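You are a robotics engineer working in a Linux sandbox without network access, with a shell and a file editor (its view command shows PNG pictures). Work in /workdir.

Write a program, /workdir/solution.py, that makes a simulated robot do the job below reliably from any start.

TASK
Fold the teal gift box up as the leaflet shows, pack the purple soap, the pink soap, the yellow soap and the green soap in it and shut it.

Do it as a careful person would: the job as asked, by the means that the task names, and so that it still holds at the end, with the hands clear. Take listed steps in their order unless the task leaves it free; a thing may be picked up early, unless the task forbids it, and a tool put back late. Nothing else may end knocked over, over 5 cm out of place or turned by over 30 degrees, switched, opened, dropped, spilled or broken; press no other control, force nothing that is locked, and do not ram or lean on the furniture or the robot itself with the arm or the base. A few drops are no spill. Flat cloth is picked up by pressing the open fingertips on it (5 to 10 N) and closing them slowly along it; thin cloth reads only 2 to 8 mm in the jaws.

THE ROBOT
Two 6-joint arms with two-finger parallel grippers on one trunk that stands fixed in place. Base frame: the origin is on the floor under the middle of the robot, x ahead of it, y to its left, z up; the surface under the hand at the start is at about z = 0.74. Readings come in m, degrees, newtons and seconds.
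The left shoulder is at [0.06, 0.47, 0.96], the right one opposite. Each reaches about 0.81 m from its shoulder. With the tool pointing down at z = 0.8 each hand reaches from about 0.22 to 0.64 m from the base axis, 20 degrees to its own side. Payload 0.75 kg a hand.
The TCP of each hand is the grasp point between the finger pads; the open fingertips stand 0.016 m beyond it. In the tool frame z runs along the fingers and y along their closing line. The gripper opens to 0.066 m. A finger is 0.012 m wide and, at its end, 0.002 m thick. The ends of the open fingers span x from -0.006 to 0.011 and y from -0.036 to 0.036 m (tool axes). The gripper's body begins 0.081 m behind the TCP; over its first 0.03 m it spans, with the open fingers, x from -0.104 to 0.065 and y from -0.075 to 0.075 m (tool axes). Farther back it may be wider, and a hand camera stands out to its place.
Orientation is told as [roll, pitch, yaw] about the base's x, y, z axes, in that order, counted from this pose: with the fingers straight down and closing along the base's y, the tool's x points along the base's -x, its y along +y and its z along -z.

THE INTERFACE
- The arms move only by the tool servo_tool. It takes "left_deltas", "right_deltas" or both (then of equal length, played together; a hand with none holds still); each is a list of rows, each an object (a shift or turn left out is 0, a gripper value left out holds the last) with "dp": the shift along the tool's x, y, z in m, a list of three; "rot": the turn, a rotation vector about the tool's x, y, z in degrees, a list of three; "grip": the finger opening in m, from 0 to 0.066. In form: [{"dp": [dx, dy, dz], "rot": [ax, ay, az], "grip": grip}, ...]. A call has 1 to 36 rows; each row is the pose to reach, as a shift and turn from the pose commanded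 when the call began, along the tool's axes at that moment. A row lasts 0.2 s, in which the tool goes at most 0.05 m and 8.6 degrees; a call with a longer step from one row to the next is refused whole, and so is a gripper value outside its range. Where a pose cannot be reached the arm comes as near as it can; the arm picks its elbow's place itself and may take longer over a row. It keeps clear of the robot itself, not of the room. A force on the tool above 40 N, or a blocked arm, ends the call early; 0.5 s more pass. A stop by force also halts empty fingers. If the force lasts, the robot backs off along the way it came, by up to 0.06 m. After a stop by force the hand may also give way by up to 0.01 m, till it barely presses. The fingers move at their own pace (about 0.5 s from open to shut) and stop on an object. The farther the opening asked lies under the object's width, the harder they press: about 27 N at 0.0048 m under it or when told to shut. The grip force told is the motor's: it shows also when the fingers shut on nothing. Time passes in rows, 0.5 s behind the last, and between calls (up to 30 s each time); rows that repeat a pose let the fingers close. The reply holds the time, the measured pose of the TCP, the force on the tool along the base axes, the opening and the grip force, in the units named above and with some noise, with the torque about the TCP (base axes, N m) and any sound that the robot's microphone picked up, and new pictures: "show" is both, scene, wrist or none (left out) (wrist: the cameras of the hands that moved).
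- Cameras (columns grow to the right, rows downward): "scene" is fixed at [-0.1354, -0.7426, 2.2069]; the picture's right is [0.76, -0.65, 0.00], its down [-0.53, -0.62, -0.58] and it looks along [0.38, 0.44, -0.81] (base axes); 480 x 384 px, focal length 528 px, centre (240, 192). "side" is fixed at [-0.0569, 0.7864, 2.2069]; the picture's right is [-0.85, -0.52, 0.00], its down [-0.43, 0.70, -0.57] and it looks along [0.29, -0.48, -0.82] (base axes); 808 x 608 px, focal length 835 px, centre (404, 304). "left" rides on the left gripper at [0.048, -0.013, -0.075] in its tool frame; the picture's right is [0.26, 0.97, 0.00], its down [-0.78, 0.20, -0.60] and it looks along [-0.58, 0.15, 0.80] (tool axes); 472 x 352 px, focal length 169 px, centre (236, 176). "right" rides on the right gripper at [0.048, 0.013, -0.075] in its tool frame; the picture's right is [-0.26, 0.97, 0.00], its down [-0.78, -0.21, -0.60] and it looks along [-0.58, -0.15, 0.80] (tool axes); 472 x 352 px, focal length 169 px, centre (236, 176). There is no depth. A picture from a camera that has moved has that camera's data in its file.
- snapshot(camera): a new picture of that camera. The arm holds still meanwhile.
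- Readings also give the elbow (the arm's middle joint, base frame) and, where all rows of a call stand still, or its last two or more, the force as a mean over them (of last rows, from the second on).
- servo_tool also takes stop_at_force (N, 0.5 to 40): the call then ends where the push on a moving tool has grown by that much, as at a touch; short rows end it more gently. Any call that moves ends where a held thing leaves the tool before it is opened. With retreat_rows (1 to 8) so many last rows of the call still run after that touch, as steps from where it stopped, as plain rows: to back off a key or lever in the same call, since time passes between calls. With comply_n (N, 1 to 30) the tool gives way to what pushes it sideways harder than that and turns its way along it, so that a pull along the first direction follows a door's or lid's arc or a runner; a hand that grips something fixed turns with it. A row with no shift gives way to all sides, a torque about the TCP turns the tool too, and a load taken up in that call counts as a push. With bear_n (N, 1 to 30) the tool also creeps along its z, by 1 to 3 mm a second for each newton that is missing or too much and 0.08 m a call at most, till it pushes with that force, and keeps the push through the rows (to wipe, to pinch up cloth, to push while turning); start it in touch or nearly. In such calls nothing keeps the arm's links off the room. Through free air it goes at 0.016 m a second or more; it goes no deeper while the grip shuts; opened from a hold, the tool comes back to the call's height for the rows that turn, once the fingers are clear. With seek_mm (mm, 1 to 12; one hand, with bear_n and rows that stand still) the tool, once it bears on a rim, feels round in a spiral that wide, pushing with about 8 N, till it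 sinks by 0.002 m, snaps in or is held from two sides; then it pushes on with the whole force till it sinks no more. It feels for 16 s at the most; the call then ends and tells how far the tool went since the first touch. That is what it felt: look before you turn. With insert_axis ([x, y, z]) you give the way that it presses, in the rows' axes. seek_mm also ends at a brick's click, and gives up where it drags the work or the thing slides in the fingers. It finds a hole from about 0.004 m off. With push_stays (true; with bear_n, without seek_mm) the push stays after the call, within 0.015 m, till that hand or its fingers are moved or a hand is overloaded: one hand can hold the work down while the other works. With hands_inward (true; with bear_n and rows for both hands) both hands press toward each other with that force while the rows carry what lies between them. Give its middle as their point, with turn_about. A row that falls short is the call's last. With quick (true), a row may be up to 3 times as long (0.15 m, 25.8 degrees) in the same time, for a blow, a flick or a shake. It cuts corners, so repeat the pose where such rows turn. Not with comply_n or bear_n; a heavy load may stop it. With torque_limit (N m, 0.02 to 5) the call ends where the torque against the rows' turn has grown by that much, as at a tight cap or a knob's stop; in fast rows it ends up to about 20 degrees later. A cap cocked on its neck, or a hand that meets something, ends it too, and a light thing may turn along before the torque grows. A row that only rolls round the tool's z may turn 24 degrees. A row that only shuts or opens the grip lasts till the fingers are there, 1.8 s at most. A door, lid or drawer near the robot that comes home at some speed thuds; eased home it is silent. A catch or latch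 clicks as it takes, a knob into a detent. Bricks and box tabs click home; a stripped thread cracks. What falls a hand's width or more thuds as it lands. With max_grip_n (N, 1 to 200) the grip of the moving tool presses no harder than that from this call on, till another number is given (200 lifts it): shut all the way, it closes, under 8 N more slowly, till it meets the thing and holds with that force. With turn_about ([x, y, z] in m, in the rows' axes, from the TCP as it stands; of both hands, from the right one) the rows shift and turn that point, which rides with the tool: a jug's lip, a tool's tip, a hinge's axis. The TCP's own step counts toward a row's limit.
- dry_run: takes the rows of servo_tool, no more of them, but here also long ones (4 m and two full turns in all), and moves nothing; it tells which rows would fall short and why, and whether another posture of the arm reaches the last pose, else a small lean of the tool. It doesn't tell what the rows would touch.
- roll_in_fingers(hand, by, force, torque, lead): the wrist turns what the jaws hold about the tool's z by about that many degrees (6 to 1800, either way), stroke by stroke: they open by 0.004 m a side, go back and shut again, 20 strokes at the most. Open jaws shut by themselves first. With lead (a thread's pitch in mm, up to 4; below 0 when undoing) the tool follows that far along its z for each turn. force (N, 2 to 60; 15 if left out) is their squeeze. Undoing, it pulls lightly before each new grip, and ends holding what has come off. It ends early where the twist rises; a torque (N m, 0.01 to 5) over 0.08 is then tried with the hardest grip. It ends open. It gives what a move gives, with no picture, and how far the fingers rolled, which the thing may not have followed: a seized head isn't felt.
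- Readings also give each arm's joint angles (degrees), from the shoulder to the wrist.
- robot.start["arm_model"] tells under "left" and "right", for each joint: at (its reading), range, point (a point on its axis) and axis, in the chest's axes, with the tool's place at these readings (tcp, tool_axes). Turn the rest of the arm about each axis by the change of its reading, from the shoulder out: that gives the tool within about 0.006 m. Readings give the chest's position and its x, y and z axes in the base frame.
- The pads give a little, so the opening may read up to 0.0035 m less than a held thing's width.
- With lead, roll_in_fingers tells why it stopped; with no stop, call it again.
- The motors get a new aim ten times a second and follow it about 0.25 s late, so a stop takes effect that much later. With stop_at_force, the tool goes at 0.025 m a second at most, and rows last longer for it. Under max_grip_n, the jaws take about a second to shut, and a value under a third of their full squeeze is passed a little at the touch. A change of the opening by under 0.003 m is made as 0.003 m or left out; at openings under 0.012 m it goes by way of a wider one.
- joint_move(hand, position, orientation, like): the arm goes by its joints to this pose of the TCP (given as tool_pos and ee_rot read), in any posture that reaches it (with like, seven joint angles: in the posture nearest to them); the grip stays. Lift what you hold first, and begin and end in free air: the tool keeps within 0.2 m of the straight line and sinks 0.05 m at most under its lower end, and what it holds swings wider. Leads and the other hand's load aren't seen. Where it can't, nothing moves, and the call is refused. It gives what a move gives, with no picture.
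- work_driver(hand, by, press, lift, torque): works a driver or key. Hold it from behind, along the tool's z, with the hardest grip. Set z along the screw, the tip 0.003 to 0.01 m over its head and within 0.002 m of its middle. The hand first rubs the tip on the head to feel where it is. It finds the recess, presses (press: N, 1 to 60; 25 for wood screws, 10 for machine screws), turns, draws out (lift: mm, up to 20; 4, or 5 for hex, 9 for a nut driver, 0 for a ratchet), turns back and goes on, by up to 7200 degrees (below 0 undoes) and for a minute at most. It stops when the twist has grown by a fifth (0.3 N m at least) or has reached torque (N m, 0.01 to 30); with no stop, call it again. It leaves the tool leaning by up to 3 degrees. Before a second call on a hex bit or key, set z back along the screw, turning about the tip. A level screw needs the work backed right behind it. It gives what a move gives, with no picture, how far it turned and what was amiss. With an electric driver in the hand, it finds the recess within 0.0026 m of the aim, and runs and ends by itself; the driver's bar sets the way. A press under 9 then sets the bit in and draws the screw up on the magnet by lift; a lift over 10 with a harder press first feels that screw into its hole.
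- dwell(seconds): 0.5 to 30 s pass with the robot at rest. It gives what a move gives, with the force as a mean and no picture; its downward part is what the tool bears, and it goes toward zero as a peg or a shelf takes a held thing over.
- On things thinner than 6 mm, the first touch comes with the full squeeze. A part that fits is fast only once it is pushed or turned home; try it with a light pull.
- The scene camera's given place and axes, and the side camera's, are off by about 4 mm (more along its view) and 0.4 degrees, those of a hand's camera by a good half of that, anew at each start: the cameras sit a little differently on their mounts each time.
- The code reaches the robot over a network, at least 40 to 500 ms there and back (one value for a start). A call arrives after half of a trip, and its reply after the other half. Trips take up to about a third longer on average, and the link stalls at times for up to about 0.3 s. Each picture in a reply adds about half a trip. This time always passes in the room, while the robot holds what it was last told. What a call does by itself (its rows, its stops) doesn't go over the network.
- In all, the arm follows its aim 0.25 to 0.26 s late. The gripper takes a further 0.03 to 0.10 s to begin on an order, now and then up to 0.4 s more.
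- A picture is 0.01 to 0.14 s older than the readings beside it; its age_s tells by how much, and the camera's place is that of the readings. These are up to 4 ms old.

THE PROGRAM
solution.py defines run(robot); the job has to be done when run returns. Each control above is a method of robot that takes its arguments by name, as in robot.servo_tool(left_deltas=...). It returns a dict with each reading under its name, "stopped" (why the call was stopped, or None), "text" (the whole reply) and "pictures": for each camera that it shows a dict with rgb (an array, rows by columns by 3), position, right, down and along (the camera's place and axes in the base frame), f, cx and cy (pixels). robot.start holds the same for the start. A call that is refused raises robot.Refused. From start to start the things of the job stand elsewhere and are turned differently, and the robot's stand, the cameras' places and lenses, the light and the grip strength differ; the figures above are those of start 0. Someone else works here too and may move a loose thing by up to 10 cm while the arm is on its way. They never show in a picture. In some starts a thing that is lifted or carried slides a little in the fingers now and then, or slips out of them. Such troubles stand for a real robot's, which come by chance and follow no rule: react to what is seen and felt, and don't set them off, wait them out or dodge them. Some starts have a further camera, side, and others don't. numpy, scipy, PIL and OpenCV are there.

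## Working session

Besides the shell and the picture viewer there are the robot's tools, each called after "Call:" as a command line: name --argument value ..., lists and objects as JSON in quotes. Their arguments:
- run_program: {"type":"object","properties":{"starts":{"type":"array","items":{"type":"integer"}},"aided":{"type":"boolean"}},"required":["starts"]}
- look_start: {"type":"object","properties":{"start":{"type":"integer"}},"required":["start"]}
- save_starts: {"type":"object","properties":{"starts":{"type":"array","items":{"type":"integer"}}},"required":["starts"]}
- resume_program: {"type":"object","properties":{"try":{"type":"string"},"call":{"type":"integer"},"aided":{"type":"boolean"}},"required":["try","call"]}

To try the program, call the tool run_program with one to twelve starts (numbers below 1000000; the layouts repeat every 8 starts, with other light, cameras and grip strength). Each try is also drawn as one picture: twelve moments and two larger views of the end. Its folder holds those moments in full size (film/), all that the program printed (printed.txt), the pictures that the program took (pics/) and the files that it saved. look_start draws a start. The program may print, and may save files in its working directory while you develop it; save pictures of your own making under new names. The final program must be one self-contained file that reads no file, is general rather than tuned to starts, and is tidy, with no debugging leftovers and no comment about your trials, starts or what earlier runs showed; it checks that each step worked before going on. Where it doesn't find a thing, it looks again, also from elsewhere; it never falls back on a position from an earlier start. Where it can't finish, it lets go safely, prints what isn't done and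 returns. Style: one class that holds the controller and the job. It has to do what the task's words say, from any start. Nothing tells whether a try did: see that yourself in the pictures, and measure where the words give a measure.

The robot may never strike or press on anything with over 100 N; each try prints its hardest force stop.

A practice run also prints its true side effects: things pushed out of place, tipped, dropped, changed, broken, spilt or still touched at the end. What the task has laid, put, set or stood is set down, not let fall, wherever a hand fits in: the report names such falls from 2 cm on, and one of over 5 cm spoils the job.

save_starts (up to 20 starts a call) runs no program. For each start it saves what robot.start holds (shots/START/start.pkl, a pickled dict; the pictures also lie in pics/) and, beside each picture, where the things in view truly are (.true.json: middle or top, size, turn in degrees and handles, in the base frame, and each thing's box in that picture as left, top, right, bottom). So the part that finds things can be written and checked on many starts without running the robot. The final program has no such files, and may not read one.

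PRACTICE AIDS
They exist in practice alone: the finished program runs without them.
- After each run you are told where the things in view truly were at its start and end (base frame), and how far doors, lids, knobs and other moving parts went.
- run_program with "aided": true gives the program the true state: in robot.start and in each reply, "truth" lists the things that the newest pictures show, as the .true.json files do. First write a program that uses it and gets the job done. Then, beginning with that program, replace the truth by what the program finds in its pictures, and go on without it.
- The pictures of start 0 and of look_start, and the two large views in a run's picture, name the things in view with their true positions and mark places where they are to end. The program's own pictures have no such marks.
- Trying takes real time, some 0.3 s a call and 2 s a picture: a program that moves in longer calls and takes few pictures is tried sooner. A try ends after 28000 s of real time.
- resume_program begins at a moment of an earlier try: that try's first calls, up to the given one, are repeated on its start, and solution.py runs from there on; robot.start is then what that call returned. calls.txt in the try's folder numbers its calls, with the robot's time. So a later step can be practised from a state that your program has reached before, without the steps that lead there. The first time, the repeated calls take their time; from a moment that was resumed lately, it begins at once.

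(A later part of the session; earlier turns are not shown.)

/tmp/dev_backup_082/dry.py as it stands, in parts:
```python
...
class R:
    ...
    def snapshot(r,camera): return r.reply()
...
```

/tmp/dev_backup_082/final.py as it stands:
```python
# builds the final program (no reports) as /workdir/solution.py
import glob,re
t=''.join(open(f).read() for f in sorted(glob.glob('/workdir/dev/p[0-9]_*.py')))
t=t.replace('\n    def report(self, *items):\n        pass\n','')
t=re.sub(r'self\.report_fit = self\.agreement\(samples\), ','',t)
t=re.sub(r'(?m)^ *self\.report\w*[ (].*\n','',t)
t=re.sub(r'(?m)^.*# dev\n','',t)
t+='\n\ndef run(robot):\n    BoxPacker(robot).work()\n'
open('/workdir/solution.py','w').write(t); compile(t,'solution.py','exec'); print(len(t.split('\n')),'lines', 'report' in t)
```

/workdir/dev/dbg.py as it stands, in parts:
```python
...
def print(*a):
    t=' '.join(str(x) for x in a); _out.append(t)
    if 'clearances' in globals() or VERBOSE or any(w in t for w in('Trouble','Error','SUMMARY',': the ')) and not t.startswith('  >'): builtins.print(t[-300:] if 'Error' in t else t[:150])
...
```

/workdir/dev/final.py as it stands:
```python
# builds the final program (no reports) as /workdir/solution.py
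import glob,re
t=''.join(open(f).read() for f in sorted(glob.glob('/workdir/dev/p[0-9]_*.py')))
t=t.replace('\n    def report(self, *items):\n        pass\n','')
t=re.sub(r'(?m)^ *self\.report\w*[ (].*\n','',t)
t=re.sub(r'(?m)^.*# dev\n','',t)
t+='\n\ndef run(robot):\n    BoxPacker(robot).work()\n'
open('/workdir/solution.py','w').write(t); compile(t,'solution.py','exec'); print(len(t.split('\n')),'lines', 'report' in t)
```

```bash
cd /workdir; ls runs/105_start311113/ runs/105_start311113/film; grep -n "" runs/105_start311113/calls.txt | sed -n 440,530p | cut -c1-170
```

```text
runs/105_start311113/:
calls.txt
film
film.png
pics
printed.txt
solution.py

runs/105_start311113/film:
00_0s.png
01_41s.png
02_80s.png
03_107s.png
04_155s.png
05_230s.png
06_329s.png
07_463s.png
08_644s.png
09_760s.png
10_890s.png
11_1021s.png
440:440 926.6 s servo_tool
441:441 926.7 s snapshot
442:442 926.8 s snapshot
443:443 930.0 s servo_tool
444:444 930.1 s snapshot
445:445 930.2 s snapshot
446:446 933.3 s servo_tool
447:447 933.4 s snapshot
448:448 933.5 s snapshot
449:449 936.8 s servo_tool
450:450 936.8 s snapshot
451:451 936.9 s snapshot
452:452 940.0 s servo_tool
453:453 940.1 s snapshot
454:454 940.2 s snapshot
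455:455 943.4 s servo_tool
456:456 943.5 s snapshot
457:457 943.6 s snapshot
458:458 946.7 s servo_tool
459:459 946.8 s snapshot
460:460 946.9 s snapshot
461:461 950.1 s servo_tool
462:462 950.2 s snapshot
463:463 950.3 s snapshot
464:464 953.4 s servo_tool
465:465 953.5 s snapshot
466:466 953.6 s snapshot
467:467 956.8 s servo_tool
468:468 956.9 s snapshot
469:469 957.0 s snapshot
470:470 960.1 s servo_tool
471:471 960.2 s snapshot
472:472 960.3 s snapshot
473:473 963.5 s servo_tool
474:474 963.6 s snapshot
475:475 963.8 s snapshot
476:476 966.9 s servo_tool
477:477 967.0 s snapshot
478:478 967.1 s snapshot
479:479 970.3 s servo_tool
480:480 970.4 s snapshot
481:481 970.5 s snapshot
482:482 973.6 s servo_tool
483:483 973.7 s snapshot
484:484 973.8 s snapshot
485:485 977.0 s servo_tool
486:486 977.1 s snapshot
487:487 977.2 s snapshot
488:488 980.3 s servo_tool
489:489 980.4 s snapshot
490:490 980.5 s snapshot
491:491 983.7 s servo_tool
492:492 983.8 s snapshot
493:493 983.9 s snapshot
494:494 987.0 s servo_tool
495:495 987.0 s snapshot
496:496 987.1 s snapshot
497:497 990.4 s servo_tool
498:498 990.4 s snapshot
499:499 990.5 s snapshot
500:500 993.7 s servo_tool
501:501 993.8 s snapshot
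502:502 993.9 s snapshot
503:503 997.1 s servo_tool
504:504 997.1 s snapshot
505:505 997.2 s snapshot
506:506 1000.4 s servo_tool
507:507 1000.4 s snapshot
508:508 1000.5 s snapshot
509:509 1003.7 s servo_tool
510:510 1003.8 s snapshot
511:511 1003.9 s snapshot
512:512 1007.0 s servo_tool
513:513 1007.1 s snapshot
514:514 1007.2 s snapshot
515:515 1010.4 s servo_tool
516:516 1010.4 s snapshot
517:517 1010.5 s snapshot
518:518 1013.7 s servo_tool
519:519 1014.8 s servo_tool
520:520 1016.0 s servo_tool
521:521 1017.8 s servo_tool
522:522 1019.3 s servo_tool
523:523 1021.1 s servo_tool
```

View /workdir/runs/105_start311113/film.png

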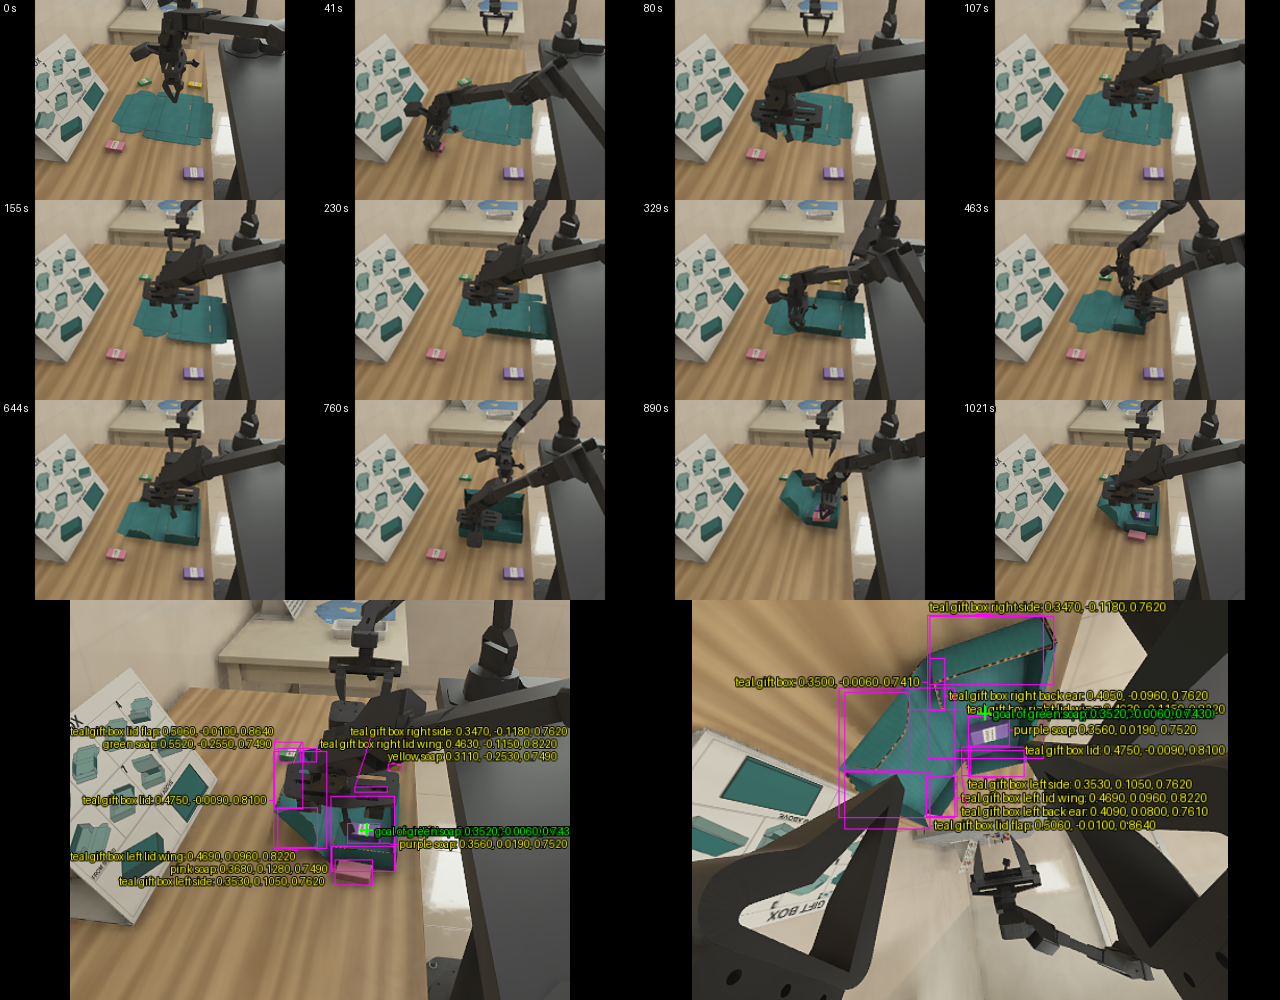

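```bash
cd /workdir; sed -n 398,442p runs/105_start311113/calls.txt | tr '\n' ';' | sed 's/servo_tool/S/g; s/snapshot/p/g'; echo; ls runs/105_start311113/pics | grep png | awk -F_ '$1>=405 && $1<=470' | tr '\n' ' '; cat dev/mont.py
```

```text
398 858.1 s S;399 863.9 s S;400 864.0 s p;401 864.1 s p;402 864.5 s p;403 864.5 s p;404 867.6 s S;405 867.7 s p;406 867.8 s p;407 870.9 s S;408 875.4 s S;409 875.5 s p;410 878.0 s S;411 880.9 s S;412 882.1 s S;413 885.9 s S;414 885.9 s p;415 886.0 s p;416 888.4 s S;417 890.4 s S;418 893.4 s S;419 894.2 s S;420 895.5 s S;421 897.1 s S;422 902.9 s S;423 903.0 s p;424 903.1 s p;425 906.5 s S;426 906.5 s p;427 906.6 s p;428 909.6 s S;429 911.6 s S;430 913.7 s S;431 915.1 s S;432 919.3 s S;433 919.4 s p;434 919.5 s p;435 919.9 s p;436 920.0 s p;437 923.2 s S;438 923.3 s p;439 923.4 s p;440 926.6 s S;441 926.7 s p;442 926.8 s p;
409_left.png 410_right.png 411_left.png 412_right.png 414_left.png 415_right.png 419_left.png 427_left.png 428_right.png 429_left.png 430_right.png 432_left.png 433_right.png 436_left.png 442_left.png 443_right.png 450_left.png 451_right.png 452_left.png 453_right.png 455_left.png 456_right.png 459_left.png 464_left.png 465_right.png import sys,cv2,numpy as np
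t=[]
d=None
for a in sys.argv[1:]:
    if 'start' in a: d=a; continue
    im=cv2.resize(cv2.imread('runs/%s/pics/%s.png'%(d,a)),(354,264)); cv2.putText(im,d[4:]+' '+a,(3,14),0,.45,(255,255,255),1); t.append(im)
while len(t)%4: t.append(t[0]*0)
cv2.imwrite('/tmp/v.png',np.vstack([np.hstack(t[i:i+4]) for i in range(0,len(t),4)]))
```

```bash
cd /workdir; ls runs/105_start311113/pics | grep png | awk -F_ '$1>=425 && $1<=480' | tr '\n' ' '; python3 dev/mont.py 105_start311113 436_left 442_left 450_left 451_right 452_left 455_left 459_left 464_left 465_right $(ls runs/105_start311113/pics | grep png | awk -F_ '$1>465 && $1<=475' | head -3 | sed 's/.png//')
```

```text
427_left.png 428_right.png 429_left.png 430_right.png 432_left.png 433_right.png 436_left.png 442_left.png 443_right.png 450_left.png 451_right.png 452_left.png 453_right.png 455_left.png 456_right.png 459_left.png 464_left.png 465_right.png 474_left.png 475_right.png 477_left.png 478_right.png 
```

View /tmp/v.png

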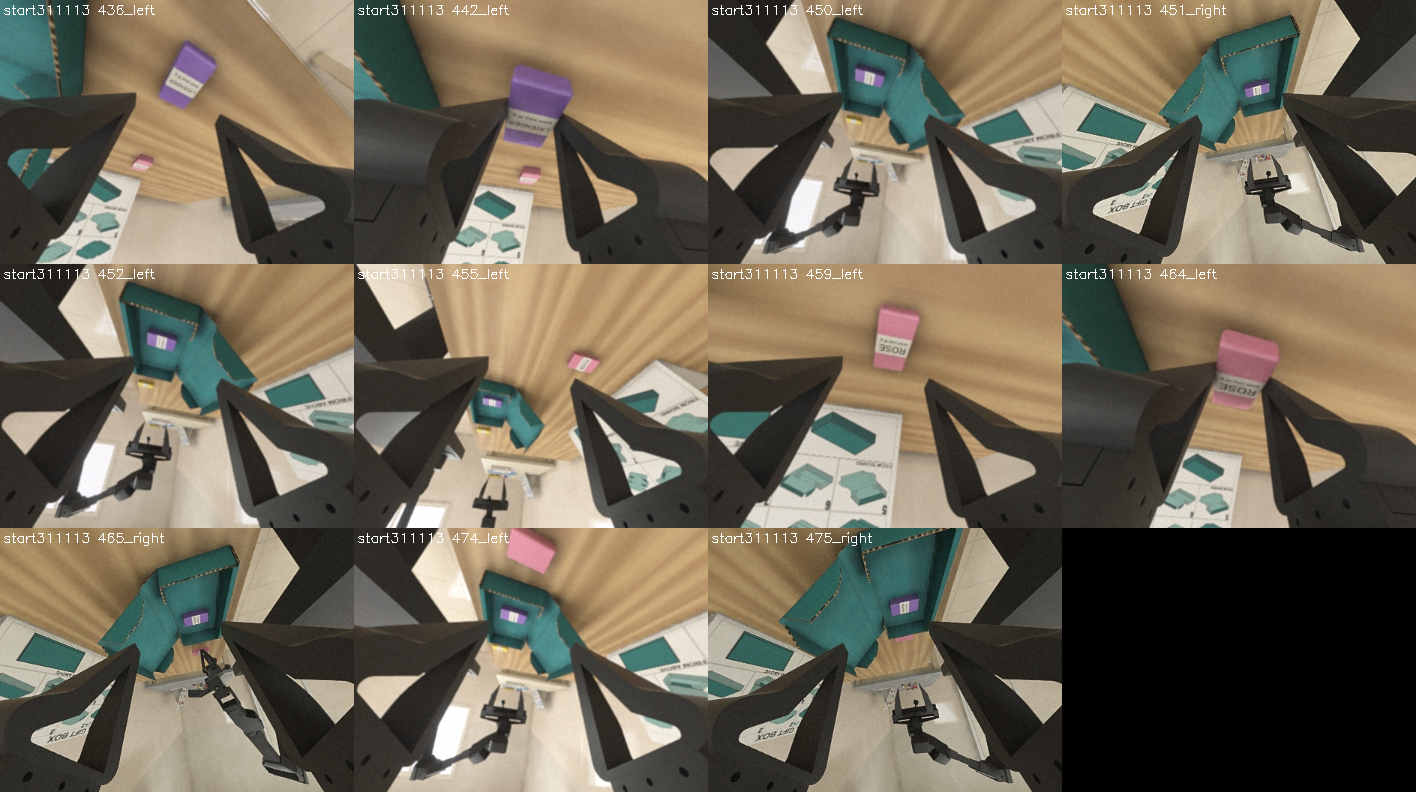

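```bash
cd /workdir; cat > solution.py <<'E'
def run(robot):
    def show(r):
        for t in r.get('truth') or []:
            if 'pink' in t['name'] or t['name']=='teal gift box': print({k:t[k] for k in t if k in('name','centre','yaw','tilt','size')})
    s=robot.start
    print(s['t'],s['left_tool_pos'],s['left_ee_rot'],s['left_gripper_width'],s['left_contact_force'],s.get('stopped'))
    print([l for l in s['text'].split('\n') if 'sound' in l or 'stop' in l]); show(s)
    for c in ('left','right','scene'): show(robot.snapshot(camera=c))
E
```

```text
(no output)
```

Call:
resume_program --try "105_start311113" --call 418 --aided true

```text
start 311113: the program ran to its end; ended at 894 s after 3 calls; force stops 0; side effects: gift rose is still touched; picture: runs/106_start311113/film.png
truly, at the start (base frame, m): teal gift box middle [0.38, 0.002, 0.741], turned -94.0 degrees; purple soap middle [0.305, 0.281, 0.749], turned -85.0 degrees; teal gift box inside top [0.382, 0.001, 0.743], turned -94.0 degrees; pink soap middle [0.574, 0.206, 0.749], turned -94.0 degrees; yellow soap middle [0.306, -0.218, 0.749], turned -99.0 degrees; green soap middle [0.549, -0.213, 0.749], turned -49.0 degrees; teal gift box left side middle [0.39, 0.133, 0.741], turned to 0.0 degrees (shut 90.0, open 0.0); teal gift box left front ear middle [0.309, 0.139, 0.741], turned to 0.0 degrees (shut 90.0, open 0.0); teal gift box left back ear middle [0.469, 0.127, 0.741], turned to 0.0 degrees (shut 90.0, open 0.0); teal gift box right side middle [0.371, -0.13, 0.741], turned to 0.0 degrees (shut 90.0, open 0.0); teal gift box right back ear middle [0.45, -0.136, 0.741], turned to 0.0 degrees (shut 90.0, open 0.0); teal gift box right front ear middle [0.29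, -0.124, 0.741], turned to 0.0 degrees (shut 90.0, open 0.0); teal gift box left lid wing middle [0.546, 0.112, 0.741], turned to 0.0 degrees (shut 90.0, open 0.0); teal gift box front wall middle [0.301, 0.007, 0.741], turned to -0.0 degrees (shut 90.0, open 0.0); teal gift box wall top middle [0.277, 0.009, 0.741], turned to -0.0 degrees (shut 90.0, open 0.0); teal gift box back wall middle [0.46, -0.004, 0.741], turned to -0.0 degrees (shut 90.0, open 0.0)
truly, at the end (base frame, m): teal gift box middle [0.347, -0.043, 0.741], turned -94.0 degrees; purple soap middle [0.354, -0.019, 0.752], turned -94.0 degrees; teal gift box inside top [0.349, -0.043, 0.743], turned -94.0 degrees; pink soap middle [0.358, 0.068, 0.792], turned -91.0 degrees; yellow soap middle [0.311, -0.253, 0.749], turned -92.0 degrees; green soap middle [0.552, -0.255, 0.749], turned -91.0 degrees; teal gift box left side middle [0.354, 0.067, 0.762], turned to 91.7 degrees (shut 90.0, open 0.0); teal gift box left back ear middle [0.409, 0.04, 0.761], turned to 87.8 degrees (shut 90.0, open 0.0); teal gift box left front ear middle [0.297, 0.045, 0.761], turned to 89.5 degrees (shut 90.0, open 0.0); teal gift box inner wall middle [0.295, -0.04, 0.763], turned to 94.8 degrees (shut 90.0, open 0.0); teal gift box right lid wing middle [0.455, -0.157, 0.822], turned to 95.0 degrees (shut 90.0, open 0.0); teal gift box wall top middle [0.291, -0.04, 0.783], turned to 84.2 degrees (shut 90.0, open 0.0); teal gift box left lid wing middle [0.47, 0.054, 0.822], turned to 97.2 degrees (shut 90.0, open 0.0); teal gift box front wall middle [0.288, -0.039, 0.762], turned to 89.3 degrees (shut 90.0, open 0.0); teal gift box back wall middle [0.42, -0.048, 0.756], turned to 46.0 degrees (shut 90.0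, open 0.0); teal gift box right back ear middle [0.398, -0.135, 0.762], turned to 85.8 degrees (shut 90.0, open 0.0)
truly, parts that move: teal gift box left side turns from 90 (shut) to 0 (open) degrees: 0 at the start, 0 to 131.4 on the way, 91.7 at the end; teal gift box left front ear turns from 90 (shut) to 0 (open) degrees: 0 at the start, 0 to 140.6 on the way, 89.5 at the end; teal gift box left back ear turns from 90 (shut) to 0 (open) degrees: 0 at the start, -0.2 to 143.7 on the way, 87.8 at the end; teal gift box right side turns from 90 (shut) to 0 (open) degrees: 0 at the start, -0.1 to 134.5 on the way, 89.6 at the end; teal gift box right back ear turns from 90 (shut) to 0 (open) degrees: 0 at the start, -0.7 to 144.4 on the way, 85.8 at the end; teal gift box right front ear turns from 90 (shut) to 0 (open) degrees: 0 at the start, 0 to 141.7 on the way, 89.5 at the end; teal gift box left lid wing turns from 90 (shut) to 0 (open) degrees: 0 at the start, 0 to 163.3 on the way, 97.2 at the end; teal gift box front wall turns from 90 (shut) to 0 (open) degrees: -0 at the start, -2.5 to 92.3 on the way, 89.3 at the end
893.4 [0.3475, 0.0588, 0.7699] [-3.3, -16.7, -1.0] 0.0295 [-2.4, 2.8, 1.8] stopped in row 11 (left hand): the held thing left the tool; the commanded pose is now the measured one
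['stopped in row 11 (left hand): the held thing left the tool; the commanded pose is now the measured one']
{'name': 'teal gift box', 'centre': [0.347, -0.043, 0.741], 'size': [0.223, 0.118, 0.003], 'yaw': -94.0, 'tilt': 0}
{'name': 'pink soap', 'centre': [0.358, 0.068, 0.792], 'size': [0.036, 0.062, 0.018], 'yaw': -91.0, 'tilt': 4}
{'name': 'teal gift box', 'centre': [0.347, -0.043, 0.741], 'size': [0.223, 0.118, 0.003], 'yaw': -94.0, 'tilt': 0}
{'name': 'pink soap', 'centre': [0.358, 0.068, 0.792], 'size': [0.036, 0.062, 0.018], 'yaw': -91.0, 'tilt': 4}
{'name': 'teal gift box', 'centre': [0.347, -0.043, 0.741], 'size': [0.223, 0.118, 0.003], 'yaw': -94.0, 'tilt': 0}
{'name': 'pink soap', 'centre': [0.358, 0.068, 0.792], 'size': [0.036, 0.062, 0.018], 'yaw': -91.0, 'tilt': 4}
{'name': 'teal gift box', 'centre': [0.347, -0.043, 0.741], 'size': [0.223, 0.118, 0.003], 'yaw': -94.0, 'tilt': 0}
{'name': 'pink soap', 'centre': [0.358, 0.068, 0.792], 'size': [0.036, 0.062, 0.018], 'yaw': -91.0, 'tilt': 4}
```

View /workdir/runs/105_start311113/film/10_890s.png

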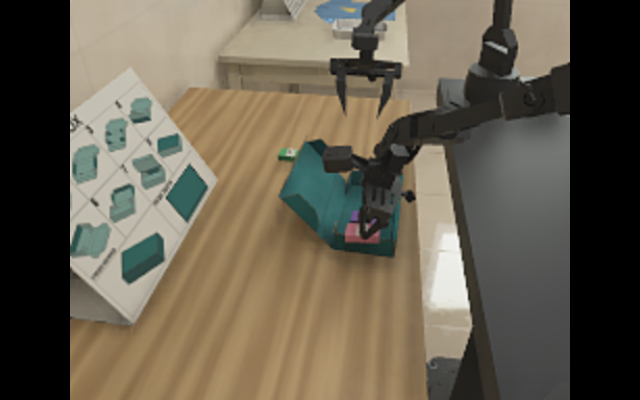

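Call:
resume_program --try "105_start311113" --call 416 --aided true

```text
start 311113: the program ran to its end; ended at 889 s after 3 calls; force stops 0; side effects: gift rose is still touched; picture: runs/107_start311113/film.png
truly, at the start (base frame, m): teal gift box middle [0.38, 0.002, 0.741], turned -94.0 degrees; purple soap middle [0.305, 0.281, 0.749], turned -85.0 degrees; teal gift box inside top [0.382, 0.001, 0.743], turned -94.0 degrees; pink soap middle [0.574, 0.206, 0.749], turned -94.0 degrees; yellow soap middle [0.306, -0.218, 0.749], turned -99.0 degrees; green soap middle [0.549, -0.213, 0.749], turned -49.0 degrees; teal gift box left side middle [0.39, 0.133, 0.741], turned to 0.0 degrees (shut 90.0, open 0.0); teal gift box left front ear middle [0.309, 0.139, 0.741], turned to 0.0 degrees (shut 90.0, open 0.0); teal gift box left back ear middle [0.469, 0.127, 0.741], turned to 0.0 degrees (shut 90.0, open 0.0); teal gift box right side middle [0.371, -0.13, 0.741], turned to 0.0 degrees (shut 90.0, open 0.0); teal gift box right back ear middle [0.45, -0.136, 0.741], turned to 0.0 degrees (shut 90.0, open 0.0); teal gift box right front ear middle [0.29, -0.124, 0.741], turned to 0.0 degrees (shut 90.0, open 0.0); teal gift box left lid wing middle [0.546, 0.112, 0.741], turned to 0.0 degrees (shut 90.0, open 0.0); teal gift box front wall middle [0.301, 0.007, 0.741], turned to -0.0 degrees (shut 90.0, open 0.0); teal gift box wall top middle [0.277, 0.009, 0.741], turned to -0.0 degrees (shut 90.0, open 0.0); teal gift box back wall middle [0.46, -0.004, 0.741], turned to -0.0 degrees (shut 90.0, open 0.0)
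truly, at the end (base frame, m): teal gift box middle [0.35, -0.003, 0.741], turned -92.0 degrees; purple soap middle [0.356, 0.021, 0.752], turned -92.0 degrees; teal gift box inside top [0.352, -0.003, 0.743], turned -92.0 degrees; pink soap middle [0.36, 0.157, 0.795], turned -92.0 degrees; yellow soap middle [0.311, -0.253, 0.749], turned -92.0 degrees; green soap middle [0.552, -0.255, 0.749], turned -91.0 degrees; teal gift box left side middle [0.353, 0.108, 0.762], turned to 89.6 degrees (shut 90.0, open 0.0); teal gift box left back ear middle [0.41, 0.083, 0.762], turned to 85.8 degrees (shut 90.0, open 0.0); teal gift box left front ear middle [0.297, 0.084, 0.762], turned to 89.5 degrees (shut 90.0, open 0.0); teal gift box left lid wing middle [0.469, 0.099, 0.822], turned to 97.2 degrees (shut 90.0, open 0.0); teal gift box right lid wing middle [0.463, -0.112, 0.822], turned to 95.0 degrees (shut 90.0, open 0.0); teal gift box wall top middle [0.294, -0.002, 0.783], turned to 84.2 degrees (shut 90.0, open 0.0); teal gift box right side middle [0.347, -0.115, 0.762], turned to 89.6 degrees (shut 90.0, open 0.0); teal gift box inner wall middle [0.298, -0.002, 0.763], turned to 94.8 degrees (shut 90.0, open 0.0); teal gift box front wall middle [0.291, -0.002, 0.762], turned to 89.3 degrees (shut 90.0, open 0.0); teal gift box right back ear middle [0.405, -0.093, 0.762], turned to 85.8 degrees (shut 90.0, open 0.0)
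truly, parts that move: teal gift box left side turns from 90 (shut) to 0 (open) degrees: 0 at the start, 0 to 131.4 on the way, 89.6 at the end; teal gift box left front ear turns from 90 (shut) to 0 (open) degrees: 0 at the start, 0 to 140.6 on the way, 89.5 at the end; teal gift box left back ear turns from 90 (shut) to 0 (open) degrees: 0 at the start, -0.2 to 143.7 on the way, 85.8 at the end; teal gift box right side turns from 90 (shut) to 0 (open) degrees: 0 at the start, -0.1 to 134.5 on the way, 89.6 at the end; teal gift box right back ear turns from 90 (shut) to 0 (open) degrees: 0 at the start, -0.7 to 144.4 on the way, 85.8 at the end; teal gift box right front ear turns from 90 (shut) to 0 (open) degrees: 0 at the start, 0 to 141.7 on the way, 89.5 at the end; teal gift box left lid wing turns from 90 (shut) to 0 (open) degrees: 0 at the start, 0 to 163.3 on the way, 97.2 at the end; teal gift box front wall turns from 90 (shut) to 0 (open) degrees: -0 at the start, -2.5 to 92.3 on the way, 89.3 at the end
888.4 [0.3492, 0.1474, 0.8146] [-3.0, -16.5, -0.8] 0.0353 [1.5, -2.3, -8.7] None
[]
{'name': 'teal gift box', 'centre': [0.35, -0.003, 0.741], 'size': [0.223, 0.118, 0.003], 'yaw': -92.0, 'tilt': 0}
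{'name': 'pink soap', 'centre': [0.36, 0.157, 0.795], 'size': [0.036, 0.062, 0.018], 'yaw': -92.0, 'tilt': 6}
{'name': 'teal gift box', 'centre': [0.35, -0.003, 0.741], 'size': [0.223, 0.118, 0.003], 'yaw': -92.0, 'tilt': 0}
{'name': 'pink soap', 'centre': [0.36, 0.157, 0.795], 'size': [0.036, 0.062, 0.018], 'yaw': -92.0, 'tilt': 6}
{'name': 'teal gift box', 'centre': [0.35, -0.003, 0.741], 'size': [0.223, 0.118, 0.003], 'yaw': -92.0, 'tilt': 0}
{'name': 'pink soap', 'centre': [0.36, 0.157, 0.795], 'size': [0.036, 0.062, 0.018], 'yaw': -92.0, 'tilt': 6}
{'name': 'teal gift box', 'centre': [0.35, -0.003, 0.741], 'size': [0.223, 0.118, 0.003], 'yaw': -92.0, 'tilt': 0}
{'name': 'pink soap', 'centre': [0.36, 0.157, 0.795], 'size': [0.036, 0.062, 0.018], 'yaw': -92.0, 'tilt': 6}
```

```bash
cd /workdir
sed -n 195,333p runs/105_start123460/calls.txt | tr '\n' ';' | sed 's/servo_tool/S/g; s/snapshot/p/g; s/ s / /g'; echo; grep -n -i stop runs/105_start123460/calls.txt; ls runs/105_start123460/pics | grep png | awk -F_ '$1>=195' | tr '\n' ' '
```

```text
195 434.2 S;196 434.3 p;197 434.5 p;198 440.9 S;199 441.1 p;200 441.2 p;201 448.8 S;202 454.4 S;203 454.5 p;204 454.6 p;205 456.9 S;206 459.6 S;207 462.0 S;208 463.8 S;209 469.1 S;210 469.2 p;211 469.4 p;212 475.0 S;213 475.1 p;214 475.3 p;215 477.5 S;216 478.5 S;217 480.4 S;218 482.4 S;219 485.2 S;220 490.9 S;221 492.3 S;222 494.0 S;223 495.6 S;224 497.2 S;225 498.4 S;226 499.6 S;227 506.3 S;228 508.3 S;229 509.8 S;230 511.6 S;231 513.2 S;232 514.4 S;233 516.0 S;234 517.9 S;235 523.5 S;236 523.6 p;237 523.8 p;238 530.1 S;239 530.2 p;240 530.4 p;241 538.1 S;242 543.5 S;243 543.6 p;244 543.8 p;245 546.0 S;246 548.6 S;247 550.5 S;248 552.3 S;249 557.6 S;250 557.7 p;251 557.8 p;252 563.5 S;253 563.6 p;254 563.7 p;255 565.9 S;256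 567.1 S;257 569.1 S;258 571.1 S;259 574.0 S;260 579.6 S;261 581.1 S;262 582.0 S;263 583.6 S;264 585.2 S;265 586.6 S;266 588.4 S;267 590.2 S;268 591.5 S;269 598.1 S;270 600.2 S;271 601.6 S;272 603.4 S;273 605.0 S;274 606.3 S;275 608.1 S;276 609.7 S;277 615.2 S;278 615.3 p;279 615.5 p;280 621.6 S;281 621.8 p;282 621.9 p;283 629.5 S;284 634.9 S;285 635.0 p;286 635.2 p;287 637.4 S;288 640.6 S;289 642.4 S;290 644.4 S;291 649.7 S;292 649.8 p;293 650.0 p;294 655.6 S;295 655.7 p;296 655.9 p;297 658.0 S;298 659.1 S;299 660.9 S;300 662.9 S;301 665.7 S;302 671.5 S;303 673.5 S;304 675.1 S;305 676.8 S;306 678.2 S;307 679.9 S;308 681.9 S;309 682.8 S;310 684.6 S;311 687.7 S;312 689.3 S;313 691.0 S;314 692.4 S;315 693.6 S;316 694.8 S;317 696.7 S;318 698.3 S;319 700.5 S;320 702.3 S;321 704.0 S;322 709.6 S;323 709.8 p;324 709.9 p;325 716.1 S;326 716.2 p;327 716.4 p;328 723.9 S;329 725.5 S;330 726.7 S;331 728.3 S;332 730.1 S;333 732.0 S;
200_left.png 201_right.png 204_left.png 205_right.png 211_left.png 212_right.png 215_left.png 216_right.png 232_left.png 233_right.png 235_left.png 236_right.png 240_left.png 241_right.png 247_left.png 248_right.png 251_left.png 252_right.png 275_left.png 276_right.png 278_left.png 279_right.png 283_left.png 284_right.png 290_left.png 291_right.png 293_left.png 294_right.png 320_left.png 321_right.png 323_left.png 324_right.png 328_left.png 329_right.png 335_left.png 336_right.png 338_left.png 339_right.png 368_left.png 369_right.png 371_left.png 372_right.png 
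```

```bash
cd /workdir; cat dev/full.py; echo ----; cat dev/full1.py; cat dev/mk.sh; dev/mk.sh dev/full.py
```

```text
def main(s):
    job(s)
    for _ in range(2):
        s.wait(30); s.shot('left'); s.shot('right'); s.report('later')
----
def main(s):
    s.fixed=('scene',)
    job(s)
    for _ in range(2):
        s.wait(30); s.shot('left'); s.shot('right'); s.report('later')
#!/bin/bash
# usage: mk.sh experiment.py [checkpoint.pkl]
cd /workdir
cat dev/p[0-9]_*.py dev/dbg.py $1 > solution.py
if [ -n "$2" ]; then echo "STATE='$(base64 -w0 $2)'" >> solution.py; python3 -c "import pickle;print('resume at call',pickle.load(open('$2','rb'))['n'])"; else echo "STATE=None" >> solution.py; fi
python3 -m py_compile solution.py
```

Call:
run_program --starts '[123460]' --aided true

```text
start 123460: the program ran to its end; ended at 1149 s after 511 calls; force stops 0; side effects: none; picture: runs/108_start123460/film.png
truly, at the start (base frame, m): teal gift box middle [0.387, 0.028, 0.741], turned -59.0 degrees; purple soap middle [0.434, 0.323, 0.749], turned -83.0 degrees; teal gift box inside top [0.388, 0.029, 0.743], turned -59.0 degrees; pink soap middle [0.551, 0.316, 0.749], turned -103.0 degrees; yellow soap middle [0.508, -0.168, 0.749], turned -112.0 degrees; green soap middle [0.603, -0.264, 0.749], turned -54.0 degrees; teal gift box left side middle [0.318, 0.141, 0.741], turned to 0.0 degrees (shut 90.0, open 0.0); teal gift box inner wall middle [0.278, -0.038, 0.741], turned to -0.0 degrees (shut 90.0, open 0.0); teal gift box wall top middle [0.298, -0.026, 0.741], turned to -0.0 degrees (shut 90.0, open 0.0); teal gift box left back ear middle [0.385, 0.182, 0.741], turned to 0.0 degrees (shut 90.0, open 0.0); teal gift box front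 wall middle [0.319, -0.014, 0.741], turned to -0.0 degrees (shut 90.0, open 0.0); teal gift box left front ear middle [0.249, 0.098, 0.741], turned to -0.0 degrees (shut 90.0, open 0.0); teal gift box right front ear middle [0.386, -0.127, 0.741], turned to 0.0 degrees (shut 90.0, open 0.0); teal gift box left lid wing middle [0.457, 0.214, 0.741], turned to 0.0 degrees (shut 90.0, open 0.0); teal gift box back wall middle [0.455, 0.07, 0.741], turned to -0.0 degrees (shut 90.0, open 0.0); teal gift box right side middle [0.456, -0.085, 0.741], turned to 0.0 degrees (shut 90.0, open 0.0)
truly, at the end (base frame, m): teal gift box middle [0.375, 0.043, 0.741], turned -178.0 degrees; purple soap middle [0.4, 0.038, 0.752], turned -177.0 degrees; teal gift box inside top [0.375, 0.041, 0.743], turned -178.0 degrees; pink soap middle [0.449, 0.039, 0.752], turned -178.0 degrees; green soap middle [0.301, 0.04, 0.752], turned -180.0 degrees; teal gift box wall top middle [0.373, 0.099, 0.783], turned to 82.7 degrees (shut 90.0, open 0.0); teal gift box front wall middle [0.373, 0.102, 0.762], turned to 89.3 degrees (shut 90.0, open 0.0); teal gift box inner wall middle [0.373, 0.095, 0.763], turned to 96.2 degrees (shut 90.0, open 0.0); teal gift box lid flap middle [0.373, 0.091, 0.76], turned to 83.5 degrees (shut 90.0, open 0.0); teal gift box left front ear middle [0.459, 0.102, 0.762], turned to 89.5 degrees (shut 90.0, open 0.0); teal gift box lid middle [0.375, 0.036, 0.779], turned to 96.0 degrees (shut 90.0, open 0.0); teal gift box back wall middle [0.377, -0.017, 0.762], turned to 87.2 degrees (shut 90.0, open 0.0); teal gift box left lid wing middle [0.48, 0.041, 0.764], turned to 95.0 degrees (shut 90.0, open 0.0); teal gift box left side middle [0.486, 0.047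, 0.762], turned to 89.8 degrees (shut 90.0, open 0.0); teal gift box right lid wing middle [0.27, 0.034, 0.765], turned to 96.5 degrees (shut 90.0, open 0.0); teal gift box right back ear middle [0.288, -0.016, 0.762], turned to 89.6 degrees (shut 90.0, open 0.0)
truly, parts that move: teal gift box left side turns from 90 (shut) to 0 (open) degrees: 0 at the start, -0.1 to 128.2 on the way, 89.8 at the end; teal gift box inner wall turns from 90 (shut) to 0 (open) degrees: -0 at the start, -0 to 123.3 on the way, 96.2 at the end; teal gift box wall top turns from 90 (shut) to 0 (open) degrees: -0 at the start, -0.1 to 94.1 on the way, 82.7 at the end; teal gift box left back ear turns from 90 (shut) to 0 (open) degrees: 0 at the start, 0 to 144.7 on the way, 90.7 at the end; teal gift box front wall turns from 90 (shut) to 0 (open) degrees: -0 at the start, -3.6 to 92.4 on the way, 89.3 at the end; teal gift box left front ear turns from 90 (shut) to 0 (open) degrees: -0 at the start, -0 to 144.5 on the way, 89.5 at the end; teal gift box right front ear turns from 90 (shut) to 0 (open) degrees: 0 at the start, 0 to 142 on the way, 89.5 at the end; teal gift box left lid wing turns from 90 (shut) to 0 (open) degrees: 0 at the start, 0 to 159.9 on the way, 95 at the end
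pack soap: the left hand holds 0.0 mm
pack soap: the left hand holds 0.0 mm
SUMMARY done 9 calls 511 back=87 front=89 inner=96 lbe=91 lfe=90 ls=90 lw=95 lid=96 rbe=90 rfe=90 rs=89 rw=96 top=83 tuck=84
```

```bash
cd /workdir; sed -n 140,200p runs/105_start123460/calls.txt | tr '\n' ';' | sed 's/servo_tool/S/g; s/snapshot/p/g; s/ s / /g'; echo; ls runs/105_start123460/pics | grep png | awk -F_ '$1>=150 && $1<=240' | tr '\n' ' '; grep -v "every row" runs/108_start123460/out.txt | sed -n '/ck 3/,/ck 5/p' | cut -c1-190
```

```text
140 294.1 S;141 294.2 dry_run;142 301.5 S;143 310.1 dwell;144 313.4 S;145 314.8 S;146 318.2 S;147 318.4 p;148 318.5 p;149 319.7 dry_run;150 324.1 S;151 324.2 p;152 324.4 p;153 324.9 dry_run;154 326.7 S;155 334.5 S;156 335.5 S;157 338.2 S;158 338.3 dry_run;159 341.5 S;160 341.7 dry_run;161 345.9 S;162 356.5 dwell;163 356.6 dry_run;164 361.8 S;165 369.7 S;166 372.8 S;167 372.9 p;168 373.1 p;169 379.0 S;170 379.1 p;171 379.2 p;172 381.5 S;173 384.1 S;174 386.6 S;175 388.4 S;176 393.7 S;177 393.8 p;178 394.0 p;179 399.6 S;180 399.7 p;181 399.9 p;182 402.1 S;183 403.2 S;184 405.0 S;185 407.0 S;186 410.1 S;187 417.9 S;188 419.4 S;189 421.0 S;190 422.6 S;191 423.9 S;192 425.1 S;193 426.9 S;194 428.6 S;195 434.2 S;196 434.3 p;197 434.5 p;198 440.9 S;199 441.1 p;200 441.2 p;
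158_left.png 159_right.png 162_left.png 163_right.png 178_left.png 179_right.png 182_left.png 183_right.png 200_left.png 201_right.png 204_left.png 205_right.png 211_left.png 212_right.png 215_left.png 216_right.png 232_left.png 233_right.png 235_left.png 236_right.png 240_left.png == ck 3 call 147 t 319.3
151 app:raise_front a0.98 mv [ 0 -1  0] err [-0.7  1.1 -0. ] 
161 front up | front=91 lbe=86 lfe=94 ls=76 rfe=94 rs=78 top=3 | ([0.338, 0.005, 0.741], 0.0, 0) | err L [ 0  4 -3] R [4 0 2] Ft 0.7 -0.3
167 ins:fold a0.98 mv [ 5  2 -1] err [-1.2  1.8  0.1] front=44~1(41.1)
167 purple 0.27 [ 0.435   0.3245  0.7395 60.    ] err [ 2  8 53]
167 green 0.04 [ 0.6    -0.271   0.7395 36.75  ] 
== ck 4 call 167 t 374.1
170 app:shift_box a0.96 mv [ 2 -1  0] err [0.7 1.2 0.3] 
177 ins:shift_box a0.98 mv [-3  1  0] err [-2.1  0.9  0. ] 
180 app:roll_front a0.98 mv [1 0 0] err [-0.8  0.9  0.2] 
187 roll | inner=41 lfe=99 ls=77 rfe=109 rs=83 top=36 | ([0.395, 0.009, 0.741], -1.0, 0) | err L [ 0 -2  3] R [3 1 2] Ft 1.2 0.3
188 roll | inner=65 lfe=97 rfe=104 top=31 | ([0.395, 0.009, 0.741], -1.0, 0) | err L [ 1 -3  6] R [3 1 2] Ft 1.4 0.3
189 roll | inner=89 lfe=93 ls=80 rfe=96 top=25 | ([0.395, 0.009, 0.741], -1.0, 0) | err L [ 5 -4  7] R [3 1 2] Ft 0.9 -0.0
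190 roll | front=89 inner=104 lfe=89 ls=82 rfe=89 top=27 | ([0.394, 0.009, 0.741], -1.0, 0) | err L [ 7 -4  8] R [3 1 2] Ft 0.5 0.0
191 roll | inner=112 ls=84 rs=87 top=33 | ([0.395, 0.009, 0.741], -1.0, 0) | err L [ 7 -4  9] R [3 1 2] Ft 0.5 0.0
192 roll | inner=117 rs=88 top=39 | ([0.395, 0.009, 0.741], -1.0, 0) | err L [ 8 -4  9] R [3 2 2] Ft 0.2 0.1
193 squeezed | front=91 inner=123 ls=87 top=52 | ([0.394, 0.009, 0.741], -1.0, 0) | err L [ 4 -4  7] R [3 2 2] Ft 0.5 0.1
199 app:press_top a0.95 mv [ 3  0 -1] err [-1.5 -1.9  0.6] 
201 press 10.0 [1.5, 0.4, 23.2] [-0.0504  0.0701  0.0472]
  > 202 heard: click, click
202 press 17.523682848998057 [-5.1, -4.6, 27.7] [-0.05    0.0701  0.0462]
203 press 21.346560934167584 [-10.1, -8.4, 31.3] [-0.05    0.07    0.0461]
204 pressed | inner=98 ls=89 top=82 | ([0.394, 0.011, 0.742], 0.0, 0) | err L [ 3 -2  3] R [1 0 4] Ft 0.6 0.5
205 dragged | inner=95 top=85 | ([0.394, 0.011, 0.742], 0.0, 0) | err L [ 2 -2  3] R [1 0 4] Ft -0.3 0.5
206 dragged | inner=91 top=90 | ([0.394, 0.011, 0.742], 0.0, 0) | err L [ 2  1 -3] R [1 0 3] Ft -0.3 0.6
207 dragged | inner=89 top=92 | ([0.393, 0.011, 0.742], 0.0, 0) | err L [ 2  3 -7] R [1 0 3] Ft -0.5 0.6
209 released | inner=87 top=94 | ([0.393, 0.012, 0.742], 0.0, 0) | err L [-2  4 -9] R [1 0 3] Ft -0.2 0.6
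212 app:press_top a0.91 mv [-1  5  0] err [-1.3  1.8 -0.6] 
214 press 10.0 [-8.1, 7.9, 22.7] [-0.0524  0.0729  0.0434]
215 press 16.045510426937078 [-6.2, 6.8, 29.0] [-0.0522  0.0729  0.0434]
216 press 18.548017616749302 [-7.6, 7.3, 31.3] [-0.0521  0.0728  0.0433]
217 pressed |  | ([0.393, 0.012, 0.741], 0.0, 0) | err L [0 3 1] R [2 0 2] Ft 0.2 0.6
220 ins:fold a0.97 mv [-2 -1  0] err [-3.   1.3 -0.2] front=90~1(89.3) top=114~6(92.6) inner=76~6(86.4) ls=90~2(89.7) rs=91~2(89.7)
220 purple 0.30 [  0.435    0.3375   0.7394 -72.    ] err [  2  21 -79]
220 green 0.07 [ 0.6    -0.271   0.7395 36.75  ] 
== ck 5 call 220 t 492.7
```

```bash
cd /workdir; cat > dev/probe.py <<'E'
def run(robot):
    T={}
    def show(r):
        for t in r.get('truth') or []: T[t['name'].replace('teal gift box ','')]=t
    s=robot.start
    for h in('left','right'): print(s['t'],h,s[h+'_tool_pos'],s[h+'_ee_rot'],s[h+'_gripper_width'],s[h+'_contact_force'],s[h+'_joint angles'])
    print(s.get('stopped')); show(s)
    for c in ('left','right','scene'): show(robot.snapshot(camera=c))
    print({k:t['now'] for k,t in T.items() if 'now' in t and abs(t['now'])>2},T['teal gift box']['centre'],T['teal gift box']['yaw'])
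E
cp dev/probe.py solution.py; python3 dev/mont.py 105_start123460 200_left 201_right 204_left 205_right 211_left 212_right 215_left 216_right 232_left 233_right 235_left 236_right
```

```text
(no output)
```

Call:
resume_program --try "105_start123460" --call 187 --aided true

```text
start 123460: the program ran to its end; ended at 419 s after 3 calls; force stops 0; side effects: gift inner is still touched; gift right side is still touched; picture: runs/109_start123460/film.png
truly, at the start (base frame, m): teal gift box middle [0.387, 0.028, 0.741], turned -59.0 degrees; purple soap middle [0.434, 0.323, 0.749], turned -83.0 degrees; teal gift box inside top [0.388, 0.029, 0.743], turned -59.0 degrees; pink soap middle [0.551, 0.316, 0.749], turned -103.0 degrees; yellow soap middle [0.508, -0.168, 0.749], turned -112.0 degrees; green soap middle [0.603, -0.264, 0.749], turned -54.0 degrees; teal gift box left side middle [0.318, 0.141, 0.741], turned to 0.0 degrees (shut 90.0, open 0.0); teal gift box inner wall middle [0.278, -0.038, 0.741], turned to -0.0 degrees (shut 90.0, open 0.0); teal gift box wall top middle [0.298, -0.026, 0.741], turned to -0.0 degrees (shut 90.0, open 0.0); teal gift box left back ear middle [0.385, 0.182, 0.741], turned to 0.0 degrees (shut 90.0, open 0.0); teal gift box front wall middle [0.319, -0.014, 0.741], turned to -0.0 degrees (shut 90.0, open 0.0); teal gift box left front ear middle [0.249, 0.098, 0.741], turned to -0.0 degrees (shut 90.0, open 0.0); teal gift box right front ear middle [0.386, -0.127, 0.741], turned to 0.0 degrees (shut 90.0, open 0.0); teal gift box left lid wing middle [0.457, 0.214, 0.741], turned to 0.0 degrees (shut 90.0, open 0.0); teal gift box back wall middle [0.455, 0.07, 0.741], turned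 to -0.0 degrees (shut 90.0, open 0.0); teal gift box right side middle [0.456, -0.085, 0.741], turned to 0.0 degrees (shut 90.0, open 0.0)
truly, at the end (base frame, m): teal gift box middle [0.393, 0.011, 0.741], turned -91.0 degrees; purple soap middle [0.434, 0.323, 0.749], turned -83.0 degrees; teal gift box inside top [0.395, 0.011, 0.743], turned -91.0 degrees; pink soap middle [0.551, 0.316, 0.749], turned -103.0 degrees; yellow soap middle [0.502, -0.24, 0.749], turned -89.0 degrees; green soap middle [0.603, -0.264, 0.749], turned -54.0 degrees; teal gift box right side middle [0.392, -0.102, 0.762], turned to 88.0 degrees (shut 90.0, open 0.0); teal gift box right back ear middle [0.45, -0.079, 0.763], turned to 84.9 degrees (shut 90.0, open 0.0); teal gift box left front ear middle [0.346, 0.102, 0.766], turned to 108.2 degrees (shut 90.0, open 0.0); teal gift box wall top middle [0.338, 0.011, 0.784], turned to 59.5 degrees (shut 90.0, open 0.0); teal gift box inner wall middle [0.36, 0.011, 0.791], turned to 13.0 degrees (shut 90.0, open 0.0); teal gift box front wall middle [0.334, 0.011, 0.762], turned to 91.6 degrees (shut 90.0, open 0.0); teal gift box right front ear middle [0.345, -0.077, 0.763], turned to 109.8 degrees (shut 90.0, open 0.0); teal gift box left side middle [0.394, 0.126, 0.762], turned to 79.3 degrees (shut 90.0, open 0.0); teal gift box left back ear middle [0.451, 0.102, 0.766], turned to 85.4 degrees (shut 90.0, open 0.0); teal gift box back wall middle [0.473, 0.01, 0.741], turned to 0.0 degrees (shut 90.0, open 0.0)
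truly, parts that move: teal gift box left side turns from 90 (shut) to 0 (open) degrees: 0 at the start, 0 to 126.1 on the way, 79.3 at the end; teal gift box inner wall turns from 90 (shut) to 0 (open) degrees: -0 at the start, -0 to 13.5 on the way, 13 at the end; teal gift box wall top turns from 90 (shut) to 0 (open) degrees: -0 at the start, -0 to 59.5 on the way, 59.5 at the end; teal gift box left back ear turns from 90 (shut) to 0 (open) degrees: 0 at the start, 0 to 144.6 on the way, 85.4 at the end; teal gift box front wall turns from 90 (shut) to 0 (open) degrees: -0 at the start, -2.1 to 92.2 on the way, 91.6 at the end; teal gift box left front ear turns from 90 (shut) to 0 (open) degrees: -0 at the start, -0 to 141.9 on the way, 108.2 at the end; teal gift box right front ear turns from 90 (shut) to 0 (open) degrees: 0 at the start, 0 to 142.3 on the way, 109.8 at the end; teal gift box left lid wing turns from 90 (shut) to 0 (open) degrees: 0 at the start, 0 to 0.3 on the way, 0.3 at the end
417.9 left [0.3514, 0.0746, 0.7979] [27.4, -17.0, -86.8] 0.0445 [-3.9, 3.9, 10.0] [60.6, 29.7, 0.0, 108.4, -51.0, 22.7, 22.4]
417.9 right [0.417, -0.0971, 0.7651] [4.8, 8.9, 3.5] 0.002 [-1.2, -1.7, 21.2] [42.6, 49.6, 0.0, 69.7, 10.4, 64.9, 34.7]
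None
{'right side': 88.0, 'right back ear': 84.9, 'wall top': 59.5, 'left front ear': 108.2, 'inner wall': 13.0, 'front wall': 91.6, 'right front ear': 109.8, 'left side': 79.3, 'left back ear': 85.4} [0.393, 0.011, 0.741] -91.0
```

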